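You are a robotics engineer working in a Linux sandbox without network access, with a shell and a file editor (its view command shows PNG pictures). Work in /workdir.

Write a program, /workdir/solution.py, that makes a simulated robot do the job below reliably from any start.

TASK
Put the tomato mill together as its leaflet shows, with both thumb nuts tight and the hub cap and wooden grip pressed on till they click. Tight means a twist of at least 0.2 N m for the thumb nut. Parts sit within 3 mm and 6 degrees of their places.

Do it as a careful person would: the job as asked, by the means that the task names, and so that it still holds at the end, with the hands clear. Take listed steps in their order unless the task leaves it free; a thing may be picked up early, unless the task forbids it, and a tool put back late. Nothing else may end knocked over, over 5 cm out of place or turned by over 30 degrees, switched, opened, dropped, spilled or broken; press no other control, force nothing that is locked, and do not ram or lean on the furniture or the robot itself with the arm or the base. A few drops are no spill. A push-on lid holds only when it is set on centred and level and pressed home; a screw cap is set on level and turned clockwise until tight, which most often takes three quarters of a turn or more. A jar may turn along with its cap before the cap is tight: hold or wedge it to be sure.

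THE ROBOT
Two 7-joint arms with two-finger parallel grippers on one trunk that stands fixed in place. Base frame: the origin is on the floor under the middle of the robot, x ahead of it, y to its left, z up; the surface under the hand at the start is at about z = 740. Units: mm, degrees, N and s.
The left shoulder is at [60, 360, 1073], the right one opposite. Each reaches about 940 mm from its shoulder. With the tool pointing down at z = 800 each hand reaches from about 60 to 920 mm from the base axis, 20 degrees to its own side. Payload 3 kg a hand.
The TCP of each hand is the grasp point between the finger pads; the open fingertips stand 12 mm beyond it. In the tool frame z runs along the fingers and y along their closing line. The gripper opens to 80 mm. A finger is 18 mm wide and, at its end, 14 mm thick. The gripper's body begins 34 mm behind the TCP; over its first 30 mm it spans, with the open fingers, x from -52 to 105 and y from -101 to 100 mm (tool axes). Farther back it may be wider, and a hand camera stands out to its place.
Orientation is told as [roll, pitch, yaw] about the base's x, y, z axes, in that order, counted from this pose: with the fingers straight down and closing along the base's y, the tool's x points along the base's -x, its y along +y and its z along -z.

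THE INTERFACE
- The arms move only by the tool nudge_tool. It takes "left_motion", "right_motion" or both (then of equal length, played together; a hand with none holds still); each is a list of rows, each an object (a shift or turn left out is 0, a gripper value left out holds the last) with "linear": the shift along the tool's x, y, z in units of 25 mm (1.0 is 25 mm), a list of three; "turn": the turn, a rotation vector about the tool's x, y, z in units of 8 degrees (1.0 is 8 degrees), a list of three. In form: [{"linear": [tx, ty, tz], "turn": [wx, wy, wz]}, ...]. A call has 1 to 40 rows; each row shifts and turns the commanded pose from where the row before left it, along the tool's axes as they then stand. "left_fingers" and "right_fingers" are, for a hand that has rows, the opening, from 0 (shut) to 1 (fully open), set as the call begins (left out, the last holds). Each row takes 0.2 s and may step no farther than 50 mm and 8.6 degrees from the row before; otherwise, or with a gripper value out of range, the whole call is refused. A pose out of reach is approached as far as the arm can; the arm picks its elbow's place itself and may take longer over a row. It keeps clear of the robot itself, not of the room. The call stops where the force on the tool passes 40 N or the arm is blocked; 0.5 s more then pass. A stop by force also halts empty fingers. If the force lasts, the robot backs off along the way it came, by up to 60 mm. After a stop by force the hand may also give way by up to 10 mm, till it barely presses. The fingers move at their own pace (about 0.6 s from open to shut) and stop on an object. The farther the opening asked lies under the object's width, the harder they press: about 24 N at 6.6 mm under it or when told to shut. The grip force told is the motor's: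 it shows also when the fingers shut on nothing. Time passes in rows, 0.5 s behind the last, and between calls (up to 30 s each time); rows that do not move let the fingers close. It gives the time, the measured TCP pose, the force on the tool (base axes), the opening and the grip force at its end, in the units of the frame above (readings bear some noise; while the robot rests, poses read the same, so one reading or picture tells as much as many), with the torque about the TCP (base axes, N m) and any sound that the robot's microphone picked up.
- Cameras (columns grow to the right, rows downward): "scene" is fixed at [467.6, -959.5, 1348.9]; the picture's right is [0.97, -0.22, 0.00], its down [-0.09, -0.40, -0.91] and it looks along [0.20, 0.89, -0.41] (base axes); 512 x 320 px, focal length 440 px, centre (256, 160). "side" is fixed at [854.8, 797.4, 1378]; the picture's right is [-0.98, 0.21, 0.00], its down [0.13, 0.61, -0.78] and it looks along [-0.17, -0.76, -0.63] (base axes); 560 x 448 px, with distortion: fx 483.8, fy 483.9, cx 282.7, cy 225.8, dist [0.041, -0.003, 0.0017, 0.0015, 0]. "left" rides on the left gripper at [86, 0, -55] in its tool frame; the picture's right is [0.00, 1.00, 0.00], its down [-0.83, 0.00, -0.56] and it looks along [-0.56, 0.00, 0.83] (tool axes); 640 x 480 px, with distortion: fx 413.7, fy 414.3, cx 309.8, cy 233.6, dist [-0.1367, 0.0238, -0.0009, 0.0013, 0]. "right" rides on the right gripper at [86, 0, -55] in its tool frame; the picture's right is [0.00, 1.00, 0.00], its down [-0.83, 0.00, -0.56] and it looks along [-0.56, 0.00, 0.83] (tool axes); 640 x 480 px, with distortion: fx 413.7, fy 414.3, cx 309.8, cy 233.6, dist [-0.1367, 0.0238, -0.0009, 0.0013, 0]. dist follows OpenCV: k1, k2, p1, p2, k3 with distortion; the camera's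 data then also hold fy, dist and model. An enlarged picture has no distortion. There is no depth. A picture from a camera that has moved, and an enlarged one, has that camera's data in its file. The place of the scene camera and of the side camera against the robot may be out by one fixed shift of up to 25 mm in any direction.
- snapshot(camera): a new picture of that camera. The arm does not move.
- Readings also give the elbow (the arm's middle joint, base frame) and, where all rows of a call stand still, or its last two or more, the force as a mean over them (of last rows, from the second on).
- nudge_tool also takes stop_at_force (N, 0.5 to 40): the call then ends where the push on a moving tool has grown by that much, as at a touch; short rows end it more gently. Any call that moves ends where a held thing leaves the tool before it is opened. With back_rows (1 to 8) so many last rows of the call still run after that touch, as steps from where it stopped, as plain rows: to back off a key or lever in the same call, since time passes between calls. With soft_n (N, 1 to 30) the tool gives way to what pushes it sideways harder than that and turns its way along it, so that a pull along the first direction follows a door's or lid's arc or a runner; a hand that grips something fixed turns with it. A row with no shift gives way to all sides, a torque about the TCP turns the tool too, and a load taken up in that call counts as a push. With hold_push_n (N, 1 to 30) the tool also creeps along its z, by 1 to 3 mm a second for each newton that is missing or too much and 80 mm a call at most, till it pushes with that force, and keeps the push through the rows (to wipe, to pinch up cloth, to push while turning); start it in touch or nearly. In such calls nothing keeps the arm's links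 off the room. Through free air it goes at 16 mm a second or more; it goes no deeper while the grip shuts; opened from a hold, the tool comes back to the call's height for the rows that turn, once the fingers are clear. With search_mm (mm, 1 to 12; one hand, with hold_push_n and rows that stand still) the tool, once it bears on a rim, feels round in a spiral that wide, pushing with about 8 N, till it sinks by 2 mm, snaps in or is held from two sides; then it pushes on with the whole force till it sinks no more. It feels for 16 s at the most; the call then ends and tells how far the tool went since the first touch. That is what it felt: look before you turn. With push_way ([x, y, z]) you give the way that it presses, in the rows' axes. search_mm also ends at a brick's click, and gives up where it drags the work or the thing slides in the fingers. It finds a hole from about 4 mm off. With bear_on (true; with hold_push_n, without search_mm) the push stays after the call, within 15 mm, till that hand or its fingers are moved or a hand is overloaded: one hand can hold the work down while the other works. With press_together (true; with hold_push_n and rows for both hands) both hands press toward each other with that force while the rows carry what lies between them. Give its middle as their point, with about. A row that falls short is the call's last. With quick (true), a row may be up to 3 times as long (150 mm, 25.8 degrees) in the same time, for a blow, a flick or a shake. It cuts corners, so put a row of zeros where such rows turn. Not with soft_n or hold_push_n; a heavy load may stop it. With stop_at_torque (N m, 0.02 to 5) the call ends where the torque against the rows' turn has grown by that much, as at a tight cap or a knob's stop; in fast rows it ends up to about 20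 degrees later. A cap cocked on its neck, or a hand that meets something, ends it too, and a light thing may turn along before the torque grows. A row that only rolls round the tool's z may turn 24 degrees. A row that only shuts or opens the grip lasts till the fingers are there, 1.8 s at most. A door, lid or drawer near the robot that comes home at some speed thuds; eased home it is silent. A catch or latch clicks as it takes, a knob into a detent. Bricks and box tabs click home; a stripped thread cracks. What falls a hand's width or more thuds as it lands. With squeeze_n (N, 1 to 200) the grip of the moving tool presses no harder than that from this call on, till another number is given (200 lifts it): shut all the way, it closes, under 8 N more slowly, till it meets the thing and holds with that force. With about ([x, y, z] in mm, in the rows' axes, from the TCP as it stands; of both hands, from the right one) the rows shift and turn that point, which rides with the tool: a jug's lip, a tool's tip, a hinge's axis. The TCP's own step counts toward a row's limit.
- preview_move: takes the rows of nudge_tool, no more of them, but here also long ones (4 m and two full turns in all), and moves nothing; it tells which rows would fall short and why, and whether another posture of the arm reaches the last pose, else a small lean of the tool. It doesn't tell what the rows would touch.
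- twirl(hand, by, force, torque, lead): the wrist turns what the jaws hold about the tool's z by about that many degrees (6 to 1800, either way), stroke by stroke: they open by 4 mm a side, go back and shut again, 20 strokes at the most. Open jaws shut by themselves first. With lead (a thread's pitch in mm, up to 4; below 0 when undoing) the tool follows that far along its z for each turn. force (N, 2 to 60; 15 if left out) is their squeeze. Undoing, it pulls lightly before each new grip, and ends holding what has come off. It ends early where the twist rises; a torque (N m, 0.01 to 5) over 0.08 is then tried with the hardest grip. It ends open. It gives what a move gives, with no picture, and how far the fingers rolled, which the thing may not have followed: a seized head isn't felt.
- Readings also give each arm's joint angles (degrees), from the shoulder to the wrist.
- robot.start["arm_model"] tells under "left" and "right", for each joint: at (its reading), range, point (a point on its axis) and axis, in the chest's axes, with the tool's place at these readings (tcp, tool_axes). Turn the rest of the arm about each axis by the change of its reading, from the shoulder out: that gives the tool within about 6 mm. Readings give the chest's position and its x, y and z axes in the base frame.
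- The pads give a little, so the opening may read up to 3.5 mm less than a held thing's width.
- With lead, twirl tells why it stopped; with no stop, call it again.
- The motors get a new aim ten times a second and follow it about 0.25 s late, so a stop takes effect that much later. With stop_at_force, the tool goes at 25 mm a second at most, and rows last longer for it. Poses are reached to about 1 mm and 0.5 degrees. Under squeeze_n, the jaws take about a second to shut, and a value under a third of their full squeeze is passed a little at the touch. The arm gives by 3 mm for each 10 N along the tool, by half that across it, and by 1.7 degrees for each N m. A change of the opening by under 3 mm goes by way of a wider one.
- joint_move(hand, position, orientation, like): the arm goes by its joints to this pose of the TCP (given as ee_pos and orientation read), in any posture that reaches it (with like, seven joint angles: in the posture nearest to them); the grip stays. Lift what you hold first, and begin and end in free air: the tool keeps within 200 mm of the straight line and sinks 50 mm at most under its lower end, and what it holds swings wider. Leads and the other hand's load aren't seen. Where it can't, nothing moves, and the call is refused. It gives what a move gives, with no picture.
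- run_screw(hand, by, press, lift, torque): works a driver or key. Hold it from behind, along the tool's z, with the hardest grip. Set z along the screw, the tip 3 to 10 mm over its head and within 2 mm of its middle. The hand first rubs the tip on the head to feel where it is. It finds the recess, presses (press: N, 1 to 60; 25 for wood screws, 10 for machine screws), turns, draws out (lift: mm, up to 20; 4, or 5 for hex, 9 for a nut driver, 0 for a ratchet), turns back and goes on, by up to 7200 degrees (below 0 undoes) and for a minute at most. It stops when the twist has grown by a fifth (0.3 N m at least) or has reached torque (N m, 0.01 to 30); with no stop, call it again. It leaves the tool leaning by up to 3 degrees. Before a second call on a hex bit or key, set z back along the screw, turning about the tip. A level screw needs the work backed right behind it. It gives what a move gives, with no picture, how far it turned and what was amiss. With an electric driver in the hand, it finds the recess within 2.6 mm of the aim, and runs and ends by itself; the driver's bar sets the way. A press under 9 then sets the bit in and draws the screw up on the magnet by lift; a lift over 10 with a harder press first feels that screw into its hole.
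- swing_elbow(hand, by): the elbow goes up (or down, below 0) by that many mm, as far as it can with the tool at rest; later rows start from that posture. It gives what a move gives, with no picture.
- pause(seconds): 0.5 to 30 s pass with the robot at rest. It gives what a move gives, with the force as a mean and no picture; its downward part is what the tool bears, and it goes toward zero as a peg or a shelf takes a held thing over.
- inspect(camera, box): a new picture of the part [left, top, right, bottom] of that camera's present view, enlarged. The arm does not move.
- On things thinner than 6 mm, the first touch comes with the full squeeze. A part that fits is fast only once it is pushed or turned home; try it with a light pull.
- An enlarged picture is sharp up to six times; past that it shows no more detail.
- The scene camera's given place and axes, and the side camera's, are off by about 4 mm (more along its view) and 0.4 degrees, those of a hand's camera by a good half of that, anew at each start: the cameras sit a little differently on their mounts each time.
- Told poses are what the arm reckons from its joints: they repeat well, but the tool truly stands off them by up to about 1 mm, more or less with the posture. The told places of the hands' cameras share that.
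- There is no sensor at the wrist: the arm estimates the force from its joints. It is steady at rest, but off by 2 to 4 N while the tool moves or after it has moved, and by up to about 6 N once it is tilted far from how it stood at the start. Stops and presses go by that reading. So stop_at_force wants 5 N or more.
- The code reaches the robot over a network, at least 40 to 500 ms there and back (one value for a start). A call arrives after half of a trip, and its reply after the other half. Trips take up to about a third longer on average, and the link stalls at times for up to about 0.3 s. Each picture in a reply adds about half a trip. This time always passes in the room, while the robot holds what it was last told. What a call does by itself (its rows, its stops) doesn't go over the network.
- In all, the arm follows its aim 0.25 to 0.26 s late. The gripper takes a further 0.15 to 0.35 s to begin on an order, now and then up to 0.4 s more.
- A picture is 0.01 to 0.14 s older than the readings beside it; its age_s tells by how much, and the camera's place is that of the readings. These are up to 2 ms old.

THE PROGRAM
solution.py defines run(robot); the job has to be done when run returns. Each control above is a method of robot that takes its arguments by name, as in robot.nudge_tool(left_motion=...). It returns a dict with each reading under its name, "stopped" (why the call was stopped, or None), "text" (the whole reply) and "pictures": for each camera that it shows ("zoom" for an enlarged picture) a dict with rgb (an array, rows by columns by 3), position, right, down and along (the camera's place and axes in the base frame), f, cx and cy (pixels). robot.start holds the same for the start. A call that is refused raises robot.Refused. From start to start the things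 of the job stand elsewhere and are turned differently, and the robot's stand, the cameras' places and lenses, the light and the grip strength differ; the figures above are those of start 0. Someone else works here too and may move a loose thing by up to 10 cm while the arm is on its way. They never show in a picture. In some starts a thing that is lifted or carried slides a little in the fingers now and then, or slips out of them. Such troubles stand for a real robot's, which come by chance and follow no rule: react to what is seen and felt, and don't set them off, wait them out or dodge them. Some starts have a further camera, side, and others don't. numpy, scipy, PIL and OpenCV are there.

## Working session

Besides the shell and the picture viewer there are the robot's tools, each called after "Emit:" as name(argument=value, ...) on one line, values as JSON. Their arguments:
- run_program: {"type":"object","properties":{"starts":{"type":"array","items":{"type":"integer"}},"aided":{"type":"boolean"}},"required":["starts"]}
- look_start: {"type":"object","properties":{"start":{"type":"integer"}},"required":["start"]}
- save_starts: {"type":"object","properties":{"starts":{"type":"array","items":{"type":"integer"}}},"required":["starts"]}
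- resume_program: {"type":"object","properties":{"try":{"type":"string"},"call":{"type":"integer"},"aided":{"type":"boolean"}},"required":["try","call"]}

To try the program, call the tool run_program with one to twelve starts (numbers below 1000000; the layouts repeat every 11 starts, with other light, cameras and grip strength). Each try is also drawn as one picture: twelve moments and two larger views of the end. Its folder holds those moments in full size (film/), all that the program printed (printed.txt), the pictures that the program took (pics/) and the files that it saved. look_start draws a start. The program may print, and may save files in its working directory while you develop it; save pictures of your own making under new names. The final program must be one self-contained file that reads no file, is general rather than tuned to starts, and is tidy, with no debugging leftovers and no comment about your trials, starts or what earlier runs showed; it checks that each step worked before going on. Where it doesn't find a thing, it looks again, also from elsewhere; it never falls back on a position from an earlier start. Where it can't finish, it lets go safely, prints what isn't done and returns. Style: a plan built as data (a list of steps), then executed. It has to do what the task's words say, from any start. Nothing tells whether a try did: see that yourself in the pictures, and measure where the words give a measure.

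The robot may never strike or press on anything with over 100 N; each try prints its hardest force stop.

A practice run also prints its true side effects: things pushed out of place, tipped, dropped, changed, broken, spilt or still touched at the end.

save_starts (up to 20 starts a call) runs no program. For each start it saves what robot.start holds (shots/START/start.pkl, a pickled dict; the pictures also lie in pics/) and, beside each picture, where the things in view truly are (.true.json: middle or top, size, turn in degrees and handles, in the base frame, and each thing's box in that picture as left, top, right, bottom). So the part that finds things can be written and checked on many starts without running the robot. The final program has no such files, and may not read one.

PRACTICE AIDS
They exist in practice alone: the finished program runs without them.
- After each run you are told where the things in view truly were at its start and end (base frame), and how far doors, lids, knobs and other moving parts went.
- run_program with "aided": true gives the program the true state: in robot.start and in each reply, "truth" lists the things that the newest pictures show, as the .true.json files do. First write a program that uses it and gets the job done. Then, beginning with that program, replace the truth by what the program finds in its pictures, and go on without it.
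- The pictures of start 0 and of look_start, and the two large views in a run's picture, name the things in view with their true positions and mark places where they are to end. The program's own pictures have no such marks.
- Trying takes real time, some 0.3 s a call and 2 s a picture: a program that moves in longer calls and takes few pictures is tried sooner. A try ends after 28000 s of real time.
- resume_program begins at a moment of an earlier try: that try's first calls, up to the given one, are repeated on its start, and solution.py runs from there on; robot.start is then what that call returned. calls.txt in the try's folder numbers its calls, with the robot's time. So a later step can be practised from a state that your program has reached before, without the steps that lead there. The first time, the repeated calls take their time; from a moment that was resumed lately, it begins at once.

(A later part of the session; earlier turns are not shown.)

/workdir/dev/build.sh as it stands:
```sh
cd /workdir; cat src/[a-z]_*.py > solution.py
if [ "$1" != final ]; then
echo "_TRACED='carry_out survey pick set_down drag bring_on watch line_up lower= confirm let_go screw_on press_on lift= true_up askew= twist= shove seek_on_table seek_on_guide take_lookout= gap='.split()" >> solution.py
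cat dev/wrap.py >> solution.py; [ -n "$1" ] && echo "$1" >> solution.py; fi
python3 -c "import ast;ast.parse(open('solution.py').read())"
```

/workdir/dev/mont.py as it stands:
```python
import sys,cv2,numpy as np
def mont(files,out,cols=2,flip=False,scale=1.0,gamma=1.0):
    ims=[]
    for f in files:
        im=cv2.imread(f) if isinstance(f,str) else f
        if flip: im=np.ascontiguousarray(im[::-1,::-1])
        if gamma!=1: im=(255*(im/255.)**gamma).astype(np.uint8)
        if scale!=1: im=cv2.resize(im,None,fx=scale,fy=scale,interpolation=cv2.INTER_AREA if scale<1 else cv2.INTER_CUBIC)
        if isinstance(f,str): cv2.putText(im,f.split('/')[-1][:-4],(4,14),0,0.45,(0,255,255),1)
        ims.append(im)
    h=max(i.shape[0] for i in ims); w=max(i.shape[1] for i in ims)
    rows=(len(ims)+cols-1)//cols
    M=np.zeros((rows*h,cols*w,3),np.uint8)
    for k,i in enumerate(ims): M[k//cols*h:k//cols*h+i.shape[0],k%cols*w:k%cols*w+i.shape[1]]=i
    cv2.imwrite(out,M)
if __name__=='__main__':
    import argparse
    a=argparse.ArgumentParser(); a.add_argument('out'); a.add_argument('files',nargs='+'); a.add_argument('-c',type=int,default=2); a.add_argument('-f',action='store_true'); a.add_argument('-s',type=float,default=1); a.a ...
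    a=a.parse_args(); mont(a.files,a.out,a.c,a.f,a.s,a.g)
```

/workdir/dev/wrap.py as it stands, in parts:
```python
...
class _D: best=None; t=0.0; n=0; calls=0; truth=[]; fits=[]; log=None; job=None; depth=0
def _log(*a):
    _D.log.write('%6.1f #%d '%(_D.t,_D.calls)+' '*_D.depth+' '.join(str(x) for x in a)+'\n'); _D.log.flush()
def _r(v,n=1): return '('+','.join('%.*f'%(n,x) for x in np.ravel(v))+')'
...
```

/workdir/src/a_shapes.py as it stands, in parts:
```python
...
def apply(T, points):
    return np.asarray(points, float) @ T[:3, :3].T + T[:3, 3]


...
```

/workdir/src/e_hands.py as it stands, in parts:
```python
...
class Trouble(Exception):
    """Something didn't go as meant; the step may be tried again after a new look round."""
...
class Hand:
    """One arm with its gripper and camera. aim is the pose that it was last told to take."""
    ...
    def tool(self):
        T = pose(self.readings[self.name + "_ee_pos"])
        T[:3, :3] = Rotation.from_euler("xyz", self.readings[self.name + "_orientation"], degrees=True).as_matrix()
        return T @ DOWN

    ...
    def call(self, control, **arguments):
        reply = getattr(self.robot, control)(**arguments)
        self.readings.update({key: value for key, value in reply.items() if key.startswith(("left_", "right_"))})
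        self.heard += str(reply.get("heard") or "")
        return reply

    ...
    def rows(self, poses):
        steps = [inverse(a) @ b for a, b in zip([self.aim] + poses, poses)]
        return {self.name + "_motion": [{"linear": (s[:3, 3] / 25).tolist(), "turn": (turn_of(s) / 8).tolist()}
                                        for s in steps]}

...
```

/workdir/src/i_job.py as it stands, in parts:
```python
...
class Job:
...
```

```bash
cd /workdir; tail -4 mk/203.txt; cat dev/wrap.py; cat dev/lg.py; cat dev/vt.py
```

```text
  1114 bring_on   ['cap', 'left']  51s cpu 27.2  tool [762. 105. 932.] yaw -48 lean 0
  1072 carry_out  ['cap', 'left']  97s cpu 28.2  tool [762. 105. 977.] yaw -48 lean 0
The mill is put together.
START 5 time 1172 calls 640 pics 158 cpu 120 fitted 13


# ================= development wrapper
import sys, time, pickle, traceback
_KIND={'mill stand':'stand','catch cup':'cup','mill bowl':'bowl','sieve disc':'sieve','paddle spindle':'spindle','steel spring':'spring','bridge bar':'bridge','spacer sleeve':'sleeve','crank arm':'crank','thumb nut':'nut','hub cap':'cap','wooden grip':'grip'}
class _D: best=None; t=0.0; n=0; calls=0; truth=[]; fits=[]; log=None; job=None; depth=0
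def _log(*a):
    _D.log.write('%6.1f #%d '%(_D.t,_D.calls)+' '*_D.depth+' '.join(str(x) for x in a)+'\n'); _D.log.flush()
def _r(v,n=1): return '('+','.join('%.*f'%(n,x) for x in np.ravel(v))+')'
def _kind(shape): return next((k for k in SHAPES if SHAPES[k] is shape),'FINGER' if shape is FINGER else 'PALM')
def _true(kind,at):
    c=[t for t in _D.truth if _KIND.get(t['name'])==kind]
    if not c: return ''
    t=min(c,key=lambda t:np.linalg.norm(np.array(t['centre'])-at))
    return 'TRUE %s y%s t%s z%s'%(_r(t['centre'],0),t['yaw'],t['tilt'],_r(t['foot_top_z'],0))
_call=Hand.call
def _hcall(self,control,**k):
    try: r=_call(self,control,**k)
    except Exception as e:
        _log('REFUSED',control,self.name,str(e)[:300]); raise
    _D.t=r.get('time_s',_D.t); _D.calls+=1
    if r.get('pictures'):
        _D.n+=len(r['pictures'])
        if r.get('truth'): _D.truth=r['truth']
    n=self.name
    if control=='twirl': _log('twirl',{a:b for a,b in k.items() if a!='hand'},[l for l in r['text'].split('\n') if not l.startswith(('left_','right_','chest','time'))],_r(r[n+'_ee_pos']),r[n+'_width'],'T',_r(r[n+'_torque'],2),'STOP',r['stopped'])
    elif control=='joint_move': _log('JOINT_MOVE',n,_r(r[n+'_ee_pos']),_r(r[n+'_joint angles'],0),r['stopped'])
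    elif control=='preview_move':
        if 'fall short' in r['text']: _log('preview',n,r['text'][:260].replace('\n',' '))
    elif control=='nudge_tool':
        extra={a:(round(b,2) if isinstance(b,float) else b) for a,b in k.items() if not a.endswith('_motion')}
        _log('.',n[0],len(k[n+'_motion']),extra or '',_r(r[n+'_ee_pos']),_r(r[n+'_orientation']),'F',_r(r[n+'_force']),('T'+_r(r[n+'_torque'],2)) if 'stop_at_torque' in k else '','w',r[n+'_width'],('J'+_r(r[n+'_joint angles'],0)) if len(k[n+'_motion'])>7 and 'stop_at_force' not in k or r['stopped'] and 'blocked' in r['stopped'] else '',('STOP '+r['stopped'][:110]) if r['stopped'] else '',('HEARD '+str(r['heard'])) if r.get('heard') else '')
    return r
Hand.call=_hcall
_look=Hand.look
def _hlook(self,points=None):
    v=_look(self,points); v.serial=_D.n; v.zoom=points is not None; return v
Hand.look=_hlook
_fit=fit
def fit(bodies,views,spread,others=(),spans=(5,2,1),axes=None,near=None):
    r=_fit(bodies,views,spread,others,spans,axes,near)
    f=sys._getframe(1); names=[]
    while f and len(names)<3:
        if not f.f_code.co_name.startswith('<') and f.f_code.co_name not in('g','best_fit'): names.append(f.f_code.co_name)
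        f=f.f_back
    who,up=names[:2]
    if who=='fit_after': who,up=names[1:]
    if up=='sightings' or names[2]=='search': return r
    if who=='fit_turn':
        _D.turns=getattr(_D,'turns',[])+[r]
        if len(_D.turns)==5:
            b=best_fit(_D.turns); _D.turns=[]; _log('turn',up,_kind(bodies[0][0]),'e%.2f c%.2f s%.2f'%b[1:],'y%.1f t%.1f'%(heading(b.pose[:3,0]),tilt_of(b.pose)),_true(_kind(bodies[0][0]),b.pose[:3,3]))
        return r
    k=_kind(bodies[0][0]); names=lambda bs:[(_kind(s),T) for s,T in bs]
    _D.fits.append(dict(t=_D.t,who=who,up=up,bodies=names(bodies),others=names(others),spread=spread,spans=spans,axes=axes,near=near is not None,result=tuple(r),
        views=[dict(serial=v.serial,zoom=v.zoom,hand=v.hand,tool=v.tool,opening=v.opening,camera=v.camera,grey=v.grey,blockers=names(v.blockers)) for v in views]))
    d=(r.pose-bodies[0][1])[:3,3]
    multi=who in('see_held','fit_on_guide') or up=='turned_best'
    if multi and _D.best and _D.best[0]==(who,_D.calls) and _D.best[1]>=r.quality: return r
    _D.best=((who,_D.calls),r.quality)
    if up!='recheck' or (r.shown>.3 and (r.quality<.4 or flat(d)>2.5)):
        _log('fit%d'%(len(_D.fits)-1),who,up if who=='refit' else '',k+'+'*(len(bodies)>1)+'~'*(near is not None),[v.hand[0]+str(v.serial) for v in views],'e%.2f c%.2f s%.2f'%r[1:],'d',_r(d),_r(turn_of(r.pose@inverse(bodies[0][1]))),'mid',_r(apply(r.pose,bodies[0][0].middle)),'y%.1f t%.1f'%(heading(r.pose[:3,0]),tilt_of(r.pose)),_true(k,r.pose[:3,3]))
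    return r
def _trace(cls,name,result=False):
    f=getattr(cls,name)
    def g(self,*a,**k):
        _log('>',name,*[x.kind if hasattr(x,'kind') else x.name if hasattr(x,'name') else x.hand.name if hasattr(x,'hand') and hasattr(x.hand,'name') else '' for x in a]); _D.depth+=1
        try:
            r=f(self,*a,**k)
            if result: _log('<',name,_r(r))
            return r
        except Trouble as e:
            if not hasattr(e,'logged'): e.logged=1; _log('TROUBLE',e)
            raise
        finally:
            _D.depth-=1
            if name=='carry_out': pickle.dump(_D.fits,open('fits.pkl','wb'))
    setattr(cls,name,g)
for _n in _TRACED:
    if hasattr(Job,_n.rstrip('=')): _trace(Job,_n.rstrip('='),_n.endswith('='))
_search=Bench.search
_sightings=Bench.sightings
def _rec(self,views,missing):
    _D.fits.append(dict(t=_D.t,who='search',missing=missing,parts=[(p.kind,p.pose,p.fitted) for p in self.parts],views=[dict(serial=v.serial,zoom=v.zoom,hand=v.hand,tool=v.tool,opening=v.opening,camera=v.camera,grey=v.grey,blockers=[(_kind(s),T) for s,T in v.blockers]) for v in views]))
def _bsearch(self,sweeps):
    before=self.missing(); _search(self,sweeps)
    _log('search: missing',[p.kind for p in self.missing()]); _rec(self,sweeps[0].views,[p.kind for p in before])
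def _bsight(self,part,sweeps,rests,*a):
    r=_sightings(self,part,sweeps,rests,*a)
    if sys._getframe(1).f_code.co_name!='search':
        _rec(self,sweeps[0].views,[part.kind]); at=apply(r[0].fit.pose,part.shape.middle) if r else np.zeros(3)
        _log('sightings%d'%(len(_D.fits)-1),part.kind,' | '.join('%s t%d m%.2f sc%.2f q%.2f'%(_r(apply(x.fit.pose,part.shape.middle),0),tilt_of(x.fit.pose),x.merit,x.score,x.fit.quality) for x in r[:3]),_true(part.kind,at))
    return r
Bench.search=_bsearch; Bench.sightings=_bsight
_run=run
def run(robot):
    _D.log=open('log.txt','w')
    try: _run(robot)
    except Exception:
        print(traceback.format_exc()[-1500:]); _log(traceback.format_exc())
    pickle.dump(_D.fits,open('fits.pkl','wb'))
    print('sim time %.0f, calls %d, cpu %.0f'%(_D.t,_D.calls,time.process_time()))
import sys,re
# lg.py run a b [regex to drop]: compact log lines a..b
r,a,b=sys.argv[1],int(sys.argv[2]),int(sys.argv[3]); drop=sys.argv[4] if len(sys.argv)>4 else r'> gap|> line_up|> lower|> lift|< lift'
def c(l):
    l=re.sub(r' +',' ',l.strip()); l=re.sub(r'^(\d+)\.\d #\d+',r'\1',l); l=re.sub(r'STOP stopped in row (\d+) \(\w+ hand\): the force on the tool changed.*',r'TOUCH\1',l); l=re.sub(r'; the commanded.*','',l); l=re.sub(r'stopped in row (\d+) \(\w+ hand\): ',r'r\1 ',l)
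    l=re.sub(r"\{'\w+_fingers': ([\d.]+)\}",r'f\1',l); l=re.sub(r"\{'stop_at_force': ([\d.]+)\}",r's\1',l); l=l.replace("'",'').replace('-0.0','0').replace('0.0,','0,').replace(',0.0)',',0)')
    l=re.sub(r' z\(\d+,\d+\)','',l)
    return l[:260]
L=open(f'/workdir/runs/{r}/log.txt').read().split('\n')[a-1:b]
print('\n'.join(c(l) for l in L if not re.search(drop,l)))
import sys,json,glob,os,time,pickle
src=''.join(open(f).read() for f in sorted(glob.glob('/workdir/src/[a-z]_*.py')))
exec(compile(src,'src','exec'))
sys.path.insert(0,'/workdir/dev')
from mont import mont
R0=np.diag([-1.,1.,-1.])
def loadview(path,hand,opening,mount=CAMERA,grey=None):
    j=json.load(open(path+'.json')); j['rgb']=cv2.imread(path+'.png')[:,:,::-1]
    C=np.eye(4); U,_,V=np.linalg.svd(np.array([j['right'],j['down'],j['along']]).T); C[:3,:3]=U@V; C[:3,3]=j['position']
    told=CAMERA.copy(); told[:3,3]={'left':(85.8,0,-54.2),'right':(85.7,0,-53.3)}[hand]
    v=View(j,hand,C@inverse(told),opening,mount,grey)
    if grey is None: v.grey=np.array([118,114,104.])
    return v
def draw(view,bodies,crop=None,out=400,gamma=0.8,others=()):
    im=(255*(view.image/255)**gamma).astype(np.uint8)[:,:,::-1].copy(); allp=[]
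    for shape,T in bodies:
        p,w=shape.outline(apply(inverse(T),view.eye)); p=apply(T,p); p=p[view.sees(p,list(bodies)+list(others))]; allp.append(view.project(p))
    allp=np.vstack(allp)
    if len(allp)==0: return np.zeros((out,out,3),np.uint8)
    lo,hi=allp.min(0),allp.max(0); c=(lo+hi)/2; h=max(hi-lo)/2*1.15+4
    s=out/(2*h); M=np.array([[-s,0,out/2+s*c[0]],[0,-s,out/2+s*c[1]]])
    im=cv2.warpAffine(im,M,(out,out),flags=cv2.INTER_CUBIC)
    for q in allp@M[:,:2].T+M[:,2]: cv2.circle(im,(int(q[0]*16),int(q[1]*16)),12,(0,255,0),-1,cv2.LINE_AA,4)
    return im
def survey(s,h): return [f[:-4] for f in sorted(glob.glob(f'/workdir/runs/008_start{s}/pics/*_{h}.png'))[1:3]]
def drawfingers(v,m):
    im=(255*(v.image/255)**.6).astype(np.uint8)[:,:,::-1].copy(); im=cv2.resize(im,None,fx=2,fy=2,interpolation=cv2.INTER_CUBIC); v.mount_at(m)
    for a,b in FINGER_EDGES:
        for s in (1,-1):
            p=(np.linspace(a,b,10)+(0,v.opening/2,0))*(1,s,1)
            for q in (v.project(apply(v.tool,p))+0.5)*2-0.5: cv2.circle(im,(int(q[0]*16),int(q[1]*16)),16,(0,255,0),-1,cv2.LINE_AA,4)
    return np.hstack([im[640:,60:380],im[640:,860:1180]])
KIND={'mill stand':'stand','catch cup':'cup','mill bowl':'bowl','sieve disc':'sieve','paddle spindle':'spindle','steel spring':'spring','bridge bar':'bridge','spacer sleeve':'sleeve','crank arm':'crank','thumb nut':'nut','hub cap':'cap','wooden grip':'grip'}
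def truepose(t):
    k=KIND[t['name']]; T=pose((t['centre'][0],t['centre'][1],t['foot_top_z'][0]),(0,0,t['yaw']))
    if k=='crank': T=T@pose((-22,0,0))
    if k=='spindle': T=T@pose((3.2,2.9,0))
    return k,T
def truths(s):
    out={}
    for f in glob.glob(f'/workdir/shots/{s}/pics/*.true.json'):
        for t in json.load(open(f))['things']:
            if t['name'] in KIND: out[(t['name'],tuple(t['centre']))]=truepose(t)
    return sorted(out.values(),key=lambda x:(x[0],x[1][1,3]))
def surveyviews(s):
    views=[]
    for h in ('left','right'):
        vs=[loadview(p,h,79.9) for p in survey(s,h)]; m,f=find_mount(vs)
        for v in vs: v.mount_at(m); v.mount=m; v.mscore=f
        views+=vs
    return views
def mounts0():
    v=surveyviews(0); return {'left':v[0].mount,'right':v[2].mount}
def spindlefix(T): return T
def sviews(s):
    vs=surveyviews(s)
    for pair in (vs[:2],vs[2:]):
        g=np.mean([table_grey(v) for v in pair],0)
        for v in pair: v.grey=g
    return vs
def topview(bench,extra=(),scale=1.3):
    r=bench.relief(); h=r.widened(2)-TABLE
    im=np.dstack([np.where(bench.inland>18,70,np.where(bench.table>0,40,0))]*3).astype(np.uint8)
    im[h>0.5]=cv2.applyColorMap(np.clip(40+h*1.3,0,255).astype(np.uint8),cv2.COLORMAP_JET)[h>0.5]
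    for pts,c in extra: im[Relief.cells(np.asarray(pts))]=c
    im=cv2.resize(im,None,fx=2*scale,fy=2*scale,interpolation=cv2.INTER_NEAREST)[::-1,::-1].copy(); H,W=im.shape[:2]
    px=lambda p:(int(W-(p[1]-Relief.LOW[1])*scale),int(H-(p[0]-Relief.LOW[0])*scale))
    for p in bench.loose(): cv2.putText(im,p.kind,px(p.middle()),0,.45,(255,255,255),1)
    for x in range(500,1001,100): cv2.putText(im,str(x),px((x,500)),0,.4,(0,255,255),1)
    for y in range(-400,501,100): cv2.putText(im,str(y),px((500,y)),0,.4,(0,255,255),1)
    return im[int(60*scale):int(590*scale),int(40*scale):int(980*scale)]
def dumpbench(b,f): pickle.dump(([(p.kind,p.pose,p.fitted) for p in b.parts],b.mill,b.slide,b.clutter,b.table,b.inland),open(f,'wb'))
def loadbench(f):
    b=Bench(); parts,b.mill,b.slide,b.clutter,b.table,b.inland=pickle.load(open(f,'rb')); b.mapped=True
    for p,(k,T,x) in zip(b.parts,parts): p.pose,p.fitted=T,x
    return b
```

```bash
cd /workdir; cat >> dev/wrap.py <<'E'
DROPS={}
_rng=None
_follow=Hand.follow
def _hfollow(self,poses,**k):
    if getattr(_D,'arm',None) is not None and self.held and not k and len(poses)>=5:
        n=max(1,int(round(_D.arm*len(poses)))); _D.arm=None
        _follow(self,poses[:n]); rest=(poses[n:n+2]+[poses[-1]]*2)[:2]; part=self.held
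        _log('DROP',part.kind,'row',n,'of',len(poses),'from',_r(apply(self.tool@self.carried,part.shape.middle),0),'mill',_r(_D.job.bench.mill[:2,3],0))
        self.call('nudge_tool',**self.rows(rest),**{self.name+'_fingers':min((self.width+12)/80,1)}); self.aim=rest[-1]
        self.call('nudge_tool',**self.rows([self.aim]*3),**{self.name+'_fingers':0.0})
        self.held,part.pose=None,None
        raise Trouble(f'the {part.kind} was dropped by the harness')
    return _follow(self,poses,**k)
Hand.follow=_hfollow
_fetch=Job.fetch
def _hfetch(self,step):
    global _rng
    r=_fetch(self,step); _D.job=self
    if _rng is None: _rng=np.random.default_rng(int(abs(self.left.robot.start['left_ee_pos'][0]*1000+self.left.robot.start['left_ee_pos'][1]*10)))
    seen=_D.__dict__.get('seen',[])
    if step not in seen and _rng.random()<DROPS.get(step.kind,DROPS.get('*',0)): _D.arm=_rng.uniform(*DROPS.get('range',(0,1)))
    _D.seen=seen+[step]
    return r
Job.fetch=_hfetch
_carry=Job.carry_out
def _hcarry(self,step):
    r=_carry(self,step)
    if DROPS and not r:
        _log('GAVE UP',step.kind); print('GAVE UP',step.kind)
        if step.kind in('spring','nut','grip','cap','sleeve'):
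            self.bench.parts=[p for p in self.bench.parts if p.pose is not None or p.kind!=step.kind]; return True
    return r
Job.carry_out=_hcarry
E
sh dev/build.sh "TRIES=4; DROPS.update({'*':0.6,'cup':0.2,'bowl':0.0,'range':(0.15,0.95)})"
```

```text
(no output)
```

Emit:
run_program(starts=[3,16], aided=true)

```text
start 3: the program ran to its end; ended at 627 s after 355 calls; force stops 0; side effects: none; picture: runs/024_start3/film.png
truly, at the start (base frame, mm): mill stand middle [802.0, 122.0, 828.0], turned -88.0 degrees; catch cup middle [660.0, 292.0, 766.0], turned -74.0 degrees; mill bowl middle [885.0, 350.0, 765.0], turned -92.0 degrees; sieve disc middle [876.0, -67.0, 750.0], turned -79.0 degrees; paddle spindle middle [763.0, -89.0, 791.0], turned -90.0 degrees; steel spring middle [744.0, -20.0, 760.0], turned -65.0 degrees; bridge bar middle [704.0, 102.0, 746.0], turned -91.0 degrees; spacer sleeve middle [662.0, 179.0, 751.0], turned -93.0 degrees; spacer sleeve middle [760.0, 253.0, 751.0], turned -70.0 degrees; crank arm middle [652.0, -83.0, 754.0], turned -86.0 degrees; thumb nut middle [648.0, 94.0, 747.0], turned -14.0 degrees; thumb nut middle [653.0, 33.0, 747.0], turned 5.0 degrees; hub cap middle [740.0, -164.0, 747.0], turned -63.0 degrees; wooden grip middle [894.0, -177.0, 758.0], turned -66.0 degrees; drying rod middle [810.0, -303.0, 758.0], turned -90.0 degrees; drying rod middle [810.0, -276.0, 758.0], turned -90.0 degrees
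truly, at the end (base frame, mm): mill stand middle [767.0, 127.0, 828.0], turned -86.0 degrees; catch cup middle [768.0, 127.0, 784.0], turned -69.0 degrees; mill bowl middle [767.0, 126.0, 843.0], turned -86.0 degrees; sieve disc middle [645.0, 40.0, 764.0], turned 162.0 degrees; paddle spindle middle [763.0, -89.0, 791.0], turned -90.0 degrees; steel spring middle [744.0, -20.0, 760.0], turned -65.0 degrees; bridge bar middle [590.0, -20.0, 746.0], turned -90.0 degrees; spacer sleeve middle [662.0, 179.0, 751.0], turned -93.0 degrees; spacer sleeve middle [771.0, 301.0, 751.0], turned -70.0 degrees; crank arm middle [652.0, -83.0, 754.0], turned -86.0 degrees; thumb nut middle [648.0, 94.0, 747.0], turned -14.0 degrees; thumb nut middle [653.0, 33.0, 747.0], turned 5.0 degrees; hub cap middle [740.0, -164.0, 747.0], turned -63.0 degrees; wooden grip middle [894.0, -177.0, 758.0], turned -66.0 degrees; notched rail middle [650.0, -530.0, 751.0], turned -90.0 degrees
sieve: the sieve was dropped by the harness
sieve: the fingers closed to 0.0 mm on the sieve
sieve: no sieve can be found
sieve: no sieve can be found
GAVE UP sieve
Not done: sieve, spindle, sleeve, sleeve, spring, bridge, nut, nut, spindle, crank, grip, crank, cap
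sim time 627, calls 355, cpu 111

start 16: the program ran to its end; ended at 1489 s after 720 calls; force stops 0; side effects: none; picture: runs/024_start16/film.png
truly, at the start (base frame, mm): mill stand middle [801.0, 99.0, 828.0], turned -93.0 degrees; catch cup middle [693.0, 340.0, 766.0], turned -108.0 degrees; mill bowl middle [877.0, 344.0, 765.0], turned -95.0 degrees; sieve disc middle [893.0, -89.0, 750.0], turned -79.0 degrees; paddle spindle middle [776.0, -67.0, 791.0], turned -90.0 degrees; steel spring middle [689.0, -164.0, 760.0], turned -99.0 degrees; bridge bar middle [698.0, 87.0, 746.0], turned -87.0 degrees; spacer sleeve middle [686.0, 207.0, 751.0], turned -97.0 degrees; spacer sleeve middle [625.0, 214.0, 751.0], turned -114.0 degrees; crank arm middle [597.0, -31.0, 754.0], turned -94.0 degrees; thumb nut middle [628.0, 71.0, 747.0], turned -8.0 degrees; thumb nut middle [593.0, 132.0, 747.0], turned -34.0 degrees; hub cap middle [608.0, -132.0, 747.0], turned -90.0 degrees; wooden grip middle [786.0, -136.0, 758.0], turned -117.0 degrees; drying rod middle [810.0, -249.0, 758.0], turned -90.0 degrees; drying rod middle [810.0, -276.0, 758.0], turned -90.0 degrees
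truly, at the end (base frame, mm): mill stand middle [766.0, 105.0, 828.0], turned -92.0 degrees; catch cup middle [766.0, 106.0, 784.0], turned -109.0 degrees; mill bowl middle [767.0, 106.0, 843.0], turned -92.0 degrees; sieve disc middle [767.0, 105.0, 831.0], turned -91.0 degrees; paddle spindle middle [766.0, 108.0, 875.0], turned -92.0 degrees; steel spring middle [768.0, 104.0, 868.0], turned -131.0 degrees; bridge bar middle [767.0, 105.0, 896.0], turned -92.0 degrees; spacer sleeve middle [764.0, 28.0, 879.0], turned -97.0 degrees; spacer sleeve middle [768.0, 183.0, 879.0], turned 137.0 degrees; crank arm middle [766.0, 81.0, 919.0], turned -92.0 degrees; thumb nut middle [764.0, 27.0, 909.0], turned -70.0 degrees; thumb nut middle [768.0, 183.0, 909.0], turned -80.0 degrees; hub cap middle [767.0, 105.0, 925.0], turned -91.0 degrees; wooden grip middle [765.0, 56.0, 935.0], turned -104.0 degrees; notched rail middle [650.0, -530.0, 751.0], turned -90.0 degrees
sieve: the sieve was dropped by the harness
spindle: the spindle was dropped by the harness
sleeve: the sleeve was dropped by the harness
sleeve: the sleeve slipped out of the fingers
nut: the nut was dropped by the harness
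nut: the nut slipped out of the fingers
The mill is put together.
sim time 1489, calls 720, cpu 124
```

```bash
cd /workdir; n=$(grep -n DROP runs/024_start3/log.txt | head -1 | cut -d: -f1); python3 dev/lg.py 024_start3 $((n-2)) $((n+95)) '> gap|> line_up|> lower|> lift|< lift|\. [lr] [0-9]+ [({].*J\(|take_lookout'
```

```text
309 fit137 see_held sieve [l42] e0.79 c0.87 s0.61 d (-0.6,0.5,1.5) (0.2,0.3,0) mid (631.1,-157.5,765.5) y-80.2 t0.3 TRUE (630,-157,764) y-159.0 t0
313 . l 17 (703.2,57.4,942.5) (0.1,-0.1,-39.0) F (-0.3,-0.5,-1.5) w 10.7 J(13,37,16,86,-11,59,-8)
313 DROP sieve row 17 of 21 from (703,58,934) mill (767,127)
314 . l 2 f0.28 (734.8,91.0,942.2) (-0.2,-0.5,-40.0) F (0.3,0.8,1.2) w 22.6
315 . l 3 f0.0 (734.9,91.5,943.4) (-0.1,-0.5,-40.0) F (0.1,0.5,0.1) w 0.0
315 TROUBLE the sieve was dropped by the harness
315 > survey sieve
320 . l 6 f1.0 (640.3,129.8,1040.1) (0,8.0,0.1) F (0.6,1.4,-0.7) w 80.0
327 . r 6 f1.0 (640.3,-189.9,1040.2) (0.3,7.9,0) F (-1.0,2.2,-2.0) w 80.0
327 fit145 refit recheck nut [l43, l44, r45, r46] e0.35 c0.04 s0.98 d (0.2,1.9,-0.1) (0,0,0) mid (654.6,33.7,746.9) y0 t0.0 TRUE (653,33,747) y5.0 t0
327 sightings151 sieve (644,38,752) t153 m0.86 sc0.99 q0.44 | (635,41,751) t153 m0.75 sc0.88 q0.37 | (646,36,751) t0 m0.69 sc0.84 q0.31 TRUE (644,38,764) y165.0 t0
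327 > seek_on_table sieve
332 . r 7 f1.0 (459.6,-340.5,1103.4) (0.2,0,0.2) F (2.0,1.4,-2.6) w 80.0
336 . l 1 (588.8,74.8,927.2) (0,0.1,-28.7) F (-0.4,-0.4,1.7) w 80.0
336 fit152 refit turned_best sieve [l47] e0.31 c0.89 s1.00 d (0.3,0,0) (-0.2,0.3,-3.1) mid (644.1,37.4,751.5) y-57.0 t153.0 TRUE (644,38,764) y165.0 t0
336 > seek_on_table sieve
338 . l 1 (589.3,74.1,954.0) (0,0.1,-28.6) F (0.9,1.6,-0.4) w 80.0
339 . l 3 f1.0 (548.3,86.4,954.9) (-0.3,-14.0,-29.1) F (1.4,-0.6,0.7) w 80.0
340 . l 2 (547.7,86.1,906.4) (-0.2,-13.8,-29.2) F (2.5,2.2,0.7) w 80.0
340 fit153 refit turned_best sieve [l48] e0.39 c0.87 s0.97 d (2.5,-0.1,0) (0.4,1.6,-3.3) mid (636.9,41.1,751.5) y-175.6 t151.8 TRUE (644,38,764) y165.0 t0
340 sightings154 nut (774,-353,753) t90 m0.39 sc0.50 q0.14 | (794,494,754) t89 m0.34 sc0.51 q0.05 | (709,157,754) t89 m0.34 sc0.53 q0.03 TRUE (653,33,747) y5.0 t0
343 . l 2 (547.8,86.7,954.3) (-0.3,-13.8,-29.1) F (1.2,2.4,-0.9) w 80.0
351 . l 7 f1.0 (790.3,130.8,1030.5) (-0.1,30.2,-179.8) F (-1.1,0.7,0.3) w 80.0
367 . r 6 f1.0 (789.8,-200.3,1030.0) (0,30.1,-179.9) F (2.1,0.3,-1.7) w 80.0
367 fit157 refit recheck sieve [l43, l44, r45, r46, l49, l50, r51, r52] e0.34 c0.86 s1.00 d (-2.5,0.7,0.1) (0,-1.5,1.3) mid (634.6,41.7,751.4) y-174.4 t153.3 TRUE (644,38,764) y165.0 t0
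367 sightings166 nut (769,-346,753) t89 m0.37 sc0.48 q0.13 | (769,-237,753) t91 m0.36 sc0.48 q0.11 | (769,-323,753) t90 m0.35 sc0.46 q0.12 TRUE (653,33,747) y5.0 t0
367 < gap (-41.4,151.2)
367 > bring_on sieve
367 > pick sieve left
383 fit170 refit recheck stand+ [l53] e0.56 c0.69 s0.40 d (2.6,0.7,0) (0,0,0.6) mid (769.9,127.4,828.0) y-85.0 t0.0 TRUE (767,127,828) y-86.0 t0
384 . l 4 (619.5,30.8,819.3) (7.9,-24.8,14.4) F (1.0,0.3,2.4) w 80.0
384 fit171 refit look_close sieve [l54] e0.48 c0.71 s0.97 d (0.2,-1.3,0.1) (-0.1,-0.7,1.1) mid (637.2,39.7,751.5) y-174.5 t152.5 TRUE (644,38,764) y165.0 t0
386 . l 3 (619.5,28.4,800.6) (7.4,-25.3,15.6) F (0.2,0.2,1.2) w 80.0
387 . l 2 s9 (619.3,28.5,791.9) (7.4,-25.3,15.6) F (-0.4,-0.2,2.4) w 80.0
388 . l 4 s9 (626.7,32.9,776.6) (7.4,-25.3,15.6) F (-0.4,-0.7,2.1) w 80.0
390 . l 3 f0.0 (626.4,33.2,776.5) (7.3,-25.0,15.6) F (0.4,-0.1,0.8) w 0.0
392 . l 2 f1.0 (626.5,33.2,776.5) (7.3,-25.0,15.6) F (0.2,-0.2,0.8) w 80.0
393 . l 2 (620.2,29.3,792.2) (7.3,-25.0,15.6) F (0.6,0.2,-0.3) w 80.0
393 TROUBLE the fingers closed to 0.0 mm on the sieve
393 > survey sieve
394 . l 4 (619.2,29.0,955.2) (7.4,-24.9,15.6) F (0.2,0.8,-0.3) w 80.0
399 . l 6 f1.0 (639.6,130.3,1040.2) (0,8.0,0.2) F (1.3,0.1,1.2) w 80.0
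407 . r 6 f1.0 (640.1,-190.8,1039.4) (0.1,8.0,-0.3) F (0.1,1.3,-0.6) w 80.0
407 sightings182 sieve (904,101,751) t153 m0.60 sc0.70 q0.29 | (585,413,751) t153 m0.58 sc0.77 q0.19 | (679,46,751) t0 m0.57 sc0.64 q0.31 TRUE (645,40,764) y162.0 t0
407 > seek_on_guide sieve sieve
413 . r 7 f1.0 (461.6,-341.1,1102.7) (0,0.2,0.1) F (1.4,1.6,-0.9) w 80.0
417 . l 1 (700,146.4,993.6) (0,-0.2,-18.2) F (0.7,1.2,1.7) w 80.0
417 fit183 views_of bowl+ [l59] e0.53 c0.86 s0.78 d (1.0,-0.3,0.1) (0,0,0.1) mid (768.0,125.9,843.1) y-85.6 t0.0 TRUE (767,126,843) y-86.0 t0
417 fit184 refit_rider bowl [l59] e0.70 c0.86 s0.78 d (-0.4,0,0.5) (0,0,0) mid (767.6,125.9,843.5) y-85.6 t0.0 TRUE (767,126,843) y-86.0 t0
417 turn refit_rider bowl e0.80 c0.91 s0.82 y-85.8 t0.3 TRUE (767,126,843) y-86.0 t0
417 fit185 refit_rider bowl [l59] e0.72 c0.85 s0.78 d (0,-0.1,0.2) (0,0,0) mid (767.6,126.0,843.6) y-85.8 t0.3 TRUE (767,126,843) y-86.0 t0
417 fit186 views_of bowl~ [l59] e0.64 c0.84 s0.75 d (0.4,0.1,-0.1) (0,0,0) mid (768.0,125.9,842.9) y-85.8 t0.0 TRUE (767,126,843) y-86.0 t0
417 fit187 fit_on_guide sieve [l59] e0.40 c0.94 s0.89 d (0.2,0.8,-0.6) (-0.1,1.1,0) mid (768.0,126.6,830.9) y-85.6 t1.1 TRUE (645,40,764) y162.0 t0
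417 fit188 fit_on_guide sieve [l59] e0.46 c0.94 s0.88 d (-2.1,0.8,-2.0) (0.4,2.4,0) mid (765.9,126.6,834.5) y-85.6 t2.4 TRUE (645,40,764) y162.0 t0
417 fit192 seek_on_guide sieve~ [l59] e0.20 c0.93 s1.00 d (-0.5,0.2,-0.4) (-0.1,-0.2,0) mid (767.4,126.8,830.5) y-85.6 t0.9 TRUE (645,40,764) y162.0 t0
417 > seek_on_table sieve
421 . l 1 (809.8,241.9,959.7) (0.2,-13.9,-57.0) F (0.9,1.5,0.5) w 80.0
421 fit193 refit turned_best sieve [l60] e0.14 c0.92 s0.96 d (2.1,2.6,0) (-0.2,-0.2,-1.1) mid (906.6,103.4,751.3) y20.2 t153.8 TRUE (645,40,764) y162.0 t0
421 > seek_on_table sieve
426 . l 4 (475.0,399.0,1103.1) (0.1,-13.9,5.3) F (-0.6,0.2,-0.6) w 80.0
431 JOINT_MOVE left (460.1,340.3,1103.1) (-11,-28,13,141,6,66,-3) None
433 . l 6 f1.0 (475.9,399.0,954.7) (-0.2,-13.9,5.3) F (-1.3,-0.4,1.7) w 80.0
434 . l 2 (475.4,399.1,906.1) (-0.1,-13.9,5.3) F (-0.3,-0.3,1.2) w 80.0
434 fit194 refit turned_best sieve [l61] e0.16 c0.90 s0.96 d (-0.3,2.8,0) (0.2,-0.1,-0.2) mid (584.5,415.8,751.4) y96.1 t152.9 TRUE (645,40,764) y162.0 t0
434 > seek_on_table sieve
435 . l 2 (476.3,399.2,955.2) (-0.1,-14.0,5.4) F (-0.2,0.1,0.6) w 80.0
439 . l 1 (621.7,70.3,911.9) (0,-0.3,-27.3) F (-0.4,1.3,1.2) w 80.0
439 fit195 refit turned_best sieve [l62] e0.31 c0.89 s0.92 d (-1.2,5.1,0) (0,0,0) mid (678.3,51.2,750.5) y0.0 t0.0 TRUE (645,40,764) y162.0 t0
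439 sightings196 nut (773,-353,753) t90 m0.40 sc0.53 q0.14 | (794,494,754) t89 m0.35 sc0.53 q0.05 | (793,482,754) t89 m0.35 sc0.53 q0.05 TRUE (653,33,747) y5.0 t0
```

```bash
cd /workdir; grep -n "DROP\|TROUBLE\|sightings\|> shove\|> set_down" runs/024_start16/log.txt | cut -c1-260
```

```text
24:  45.3 #22  > set_down left 
198: 199.0 #114   > set_down right 
220: 230.8 #132   > set_down left 
242: 264.2 #153   > set_down right 
265: 299.3 #172   DROP sieve row 3 of 12 from (642,143,828) mill (768,105)
268: 302.3 #174   TROUBLE the sieve was dropped by the harness
276: 314.1 #184   sightings137 sieve (642,143,751) t0 m1.06 sc1.13 q0.64 | (635,141,751) t152 m0.75 sc0.84 q0.41 | (672,148,751) t153 m0.63 sc0.72 q0.33 TRUE (642,143,750) y-59.0 t0 z(740,761)
360: 364.9 #222   > set_down right 
383: 397.7 #241   DROP spindle row 4 of 12 from (661,10,895) mill (768,105)
386: 400.7 #243   TROUBLE the spindle was dropped by the harness
393: 414.9 #252   sightings206 spindle (667,14,791) t0 m0.90 sc0.89 q0.60 | (758,487,791) t0 m0.52 sc0.59 q0.27 | (637,-12,751) t102 m0.50 sc0.58 q0.25 TRUE (660,18,791) y-38.0 t0 z(740,842)
484: 476.6 #297   DROP sleeve row 11 of 18 from (688,130,901) mill (767,105)
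487: 479.7 #299   TROUBLE the sleeve was dropped by the harness
495: 492.4 #309   sightings265 sleeve (687,150,751) t0 m1.07 sc1.05 q0.73 | (685,149,750) t89 m0.76 sc0.85 q0.41 | (763,465,749) t90 m0.63 sc0.71 q0.34 TRUE (687,151,751) y152.0 t180 z(740,762)
561: 539.0 #339   > shove sleeve left
592: 589.6 #366     TROUBLE the sleeve slipped out of the fingers
601: 603.5 #377   sightings326 sleeve (646,154,751) t0 m1.10 sc1.04 q0.80 | (645,153,749) t89 m0.74 sc0.87 q0.36 | (764,465,749) t90 m0.62 sc0.74 q0.30 TRUE (646,154,751) y139.0 t180 z(740,762)
674: 656.0 #415   > set_down right 
833: 770.4 #493    DROP nut row 17 of 22 from (679,71,920) mill (767,105)
836: 773.6 #495    TROUBLE the nut was dropped by the harness
843: 786.2 #504   sightings469 nut (690,64,747) t0 m1.00 sc0.97 q0.70 | (692,60,747) t179 m0.70 sc0.85 q0.32 | (695,63,754) t89 m0.56 sc0.61 q0.32 TRUE (690,64,747) y-37.0 t0 z(740,754)
924:1038.7 #544    > shove nut left
961:1085.3 #572    TROUBLE the nut slipped out of the fingers
969:1101.6 #582   sightings535 nut (625,51,747) t0 m1.07 sc1.04 q0.74 | (626,51,747) t179 m0.73 sc0.86 q0.35 | (625,48,753) t90 m0.59 sc0.62 q0.35 TRUE (625,51,747) y-33.0 t0 z(740,754)
1134:1405.5 #662    > set_down right 
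```

```bash
cd /workdir; grep -n "sightings151" runs/024_start3/log.txt | cut -c1-300; ls runs/024_start3/pics | sed -n '85,125p' | grep png | tr '\n' ' '; python3 - <<'E'
import cv2,glob,numpy as np
fs=sorted(glob.glob('/workdir/runs/024_start3/pics/*.png'))
print(len(fs),fs[:6])
E
python3 dev/lg.py 024_start16 556 602 '> gap|> line_up|> lower|> lift|< lift|take_lookout'
```

```text
293: 327.4 #192   sightings151 sieve (644,38,752) t153 m0.86 sc0.99 q0.44 | (635,41,751) t153 m0.75 sc0.88 q0.37 | (646,36,751) t0 m0.69 sc0.84 q0.31 TRUE (644,38,764) y165.0 t0 z(754,775)
189_zoom.png 201_left.png 203_zoom.png 209_zoom.png 215_left.png 217_left.png 220_right.png 222_right.png 228_zoom.png 233_zoom.png 236_left.png 238_left.png 242_right.png 244_right.png 248_left.png 250_zoom.png 259_left.png 262_left.png 265_right.png 267_right.png 90 ['/workdir/runs/024_start3/pics/000_left.png', '/workdir/runs/024_start3/pics/000_right.png', '/workdir/runs/024_start3/pics/000_scene.png', '/workdir/runs/024_start3/pics/000_side.png', '/workdir/runs/024_start3/pics/003_left.png', '/workdir/runs/024_start3/pics/005_left.png']
539 < gap (-0.3,0.6)
539 > carry_out sleeve
539 < gap (-128.0,87.9)
539 > bring_on sleeve
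539 > shove sleeve left
552 . l 1 (763.9,28.2,954.6) (-0.2,1.4,-45.9) F (-0.1,0.1,-0.7) w 32.6
555 . l 11 f1.0 (644.7,152.5,956.0) (0.1,-28.2,-1.8) F (0.9,-0.5,0.1) w 80.1 J(32,14,-14,129,-25,12,41)
557 . l 2 f0.41 (644.7,153.1,955.4) (0.2,-28.1,-1.9) F (0.5,-0.7,0.5) w 33.3
559 . l 8 (643.5,152.4,780.5) (0.1,-28.2,-1.9) F (-0.6,-2.4,1.3) w 33.3 J(40,40,-23,124,-27,-9,51)
561 . l 8 s8 (644.1,153.2,757.5) (0,-27.7,-1.7) F (-1.5,-1.2,0) w 33.3
564 . l 10 s8 (683.6,152.1,757.3) (-0.1,-27.7,-1.7) F (-0.7,-0.7,0.8) w 33.3
566 . l 3 f0.0 (683.5,151.9,757.3) (-0.1,-27.7,-1.7) F (-0.3,-0.9,1.3) w 18.2
568 . l 11 s12 (643.5,153.5,758.1) (-0.1,-27.7,-1.7) F (0.9,-0.7,-0.2) w 18.2
569 . l 1 s8 (643.5,153.5,758.1) (-0.1,-27.7,-1.7) F (0.6,-0.8,0) w 18.2
571 . l 2 f0.41 (643.4,153.5,758.1) (-0.1,-27.7,-1.7) F (0.5,-0.8,0.1) w 33.2
572 . l 3 (643.2,152.8,803.2) (-0.1,-27.7,-1.7) F (0.3,-0.8,-0.1) w 33.2
572 > seek_on_table sleeve
574 . l 4 (643.8,152.2,953.3) (-0.1,-27.7,-1.7) F (-1.5,0.4,0.5) w 33.2
576 . l 6 f1.0 (549.2,186.9,955.3) (0.2,-14.0,-19.7) F (-0.3,-0.4,-0.2) w 79.7
577 . l 2 (548.5,187.0,898.7) (0.2,-14.0,-19.6) F (0.1,-0.6,0.5) w 79.7
577 fit301 refit turned_best sleeve [l86] e0.88 c0.98 s0.81 d (-0.1,1.9,-0.2) (0,0,0) mid (646.6,154.1,750.8) y-60.0 t0.0 TRUE (687,151,751) y152.0 t180
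577 fit305 refit turned_best sleeve [l86] e0.88 c0.98 s0.78 d (-0.1,1.9,-0.2) (0,0,0) mid (646.6,154.1,750.8) y-12.0 t0.0 TRUE (687,151,751) y152.0 t180
577 > pick sleeve left
579 . l 2 (548.9,187.1,955.1) (0.2,-14.0,-19.7) F (-0.8,-1.8,-0.6) w 79.7
580 . l 4 f0.41 (647.2,154.0,954.4) (-0.2,0.1,-27.0) F (-0.9,-0.1,0.1) w 32.5
583 . l 4 (645.8,154.4,807.9) (-0.1,0.1,-27.0) F (1.2,-1.3,-1.9) w 32.5
583 fit317 refit look_close sleeve [l88] e0.93 c0.98 s0.83 d (0.1,0,-0.1) (0,0,0) mid (646.7,154.0,750.9) y-12.0 t0.0 TRUE (687,151,751) y152.0 t180
584 . l 3 (646.4,154.5,788.5) (-0.1,0.1,-27.0) F (-0.3,-1.0,0.6) w 32.5
585 . l 2 s9 (646.1,154.0,780.1) (0.2,-0.1,-27.0) F (-0.7,-0.8,0.4) w 32.5
586 . l 4 s9 (646.1,154.0,762.4) (0.2,-0.1,-27.0) F (-0.5,-1.2,0.2) w 32.5
588 . l 3 f0.0 (646.3,154.2,761.5) (0.2,-0.1,-27.0) F (0.1,-1.2,0) w 18.2
589 . l 4 s14 (646.5,154.0,776.1) (0.2,-0.1,-27.0) F (0.6,-0.7,-0.1) w 0.0
589 TROUBLE the sleeve slipped out of the fingers
589 > survey sleeve
590 . l 4 (647.5,153.1,822.0) (0.3,-0.8,-27.1) F (-0.2,0.1,2.7) w 0.0 STOP r3 the held thing left the tool
592 . l 4 (647.0,154.6,950.8) (0.2,0.2,-27.1) F (-0.1,-0.1,-1.8) w 0.0
594 . l 7 f1.0 (639.5,300,1040.2) (0,8.1,0.3) F (-0.4,-0.8,-0.6) w 79.7
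595 . l 6 f1.0 (640.7,129.6,1039.8) (0.3,8.2,0.2) F (0.6,0.9,0.1) w 79.7
598 . l 8 f1.0 (460.9,339.9,1102.7) (-0.1,0.1,-0.2) F (0,-1.0,0) w 79.7 J(15,-28,-11,141,-5,66,7)
601 . r 10 f1.0 (638.6,-19.0,1038.6) (-0.4,8.1,0.2) F (-0.7,0.8,-0.8) w 80.1 J(9,31,27,82,-9,77,36)
603 . r 6 f1.0 (640.1,-189.7,1040.6) (0.1,7.9,0.4) F (-0.8,2.1,-1.3) w 80.1
603 sightings326 sleeve (646,154,751) t0 m1.10 sc1.04 q0.80 | (645,153,749) t89 m0.74 sc0.87 q0.36 | (764,465,749) t90 m0.62 sc0.74 q0.30 TRUE (646,154,751) y139.0 t180
603 > seek_on_table sleeve
```

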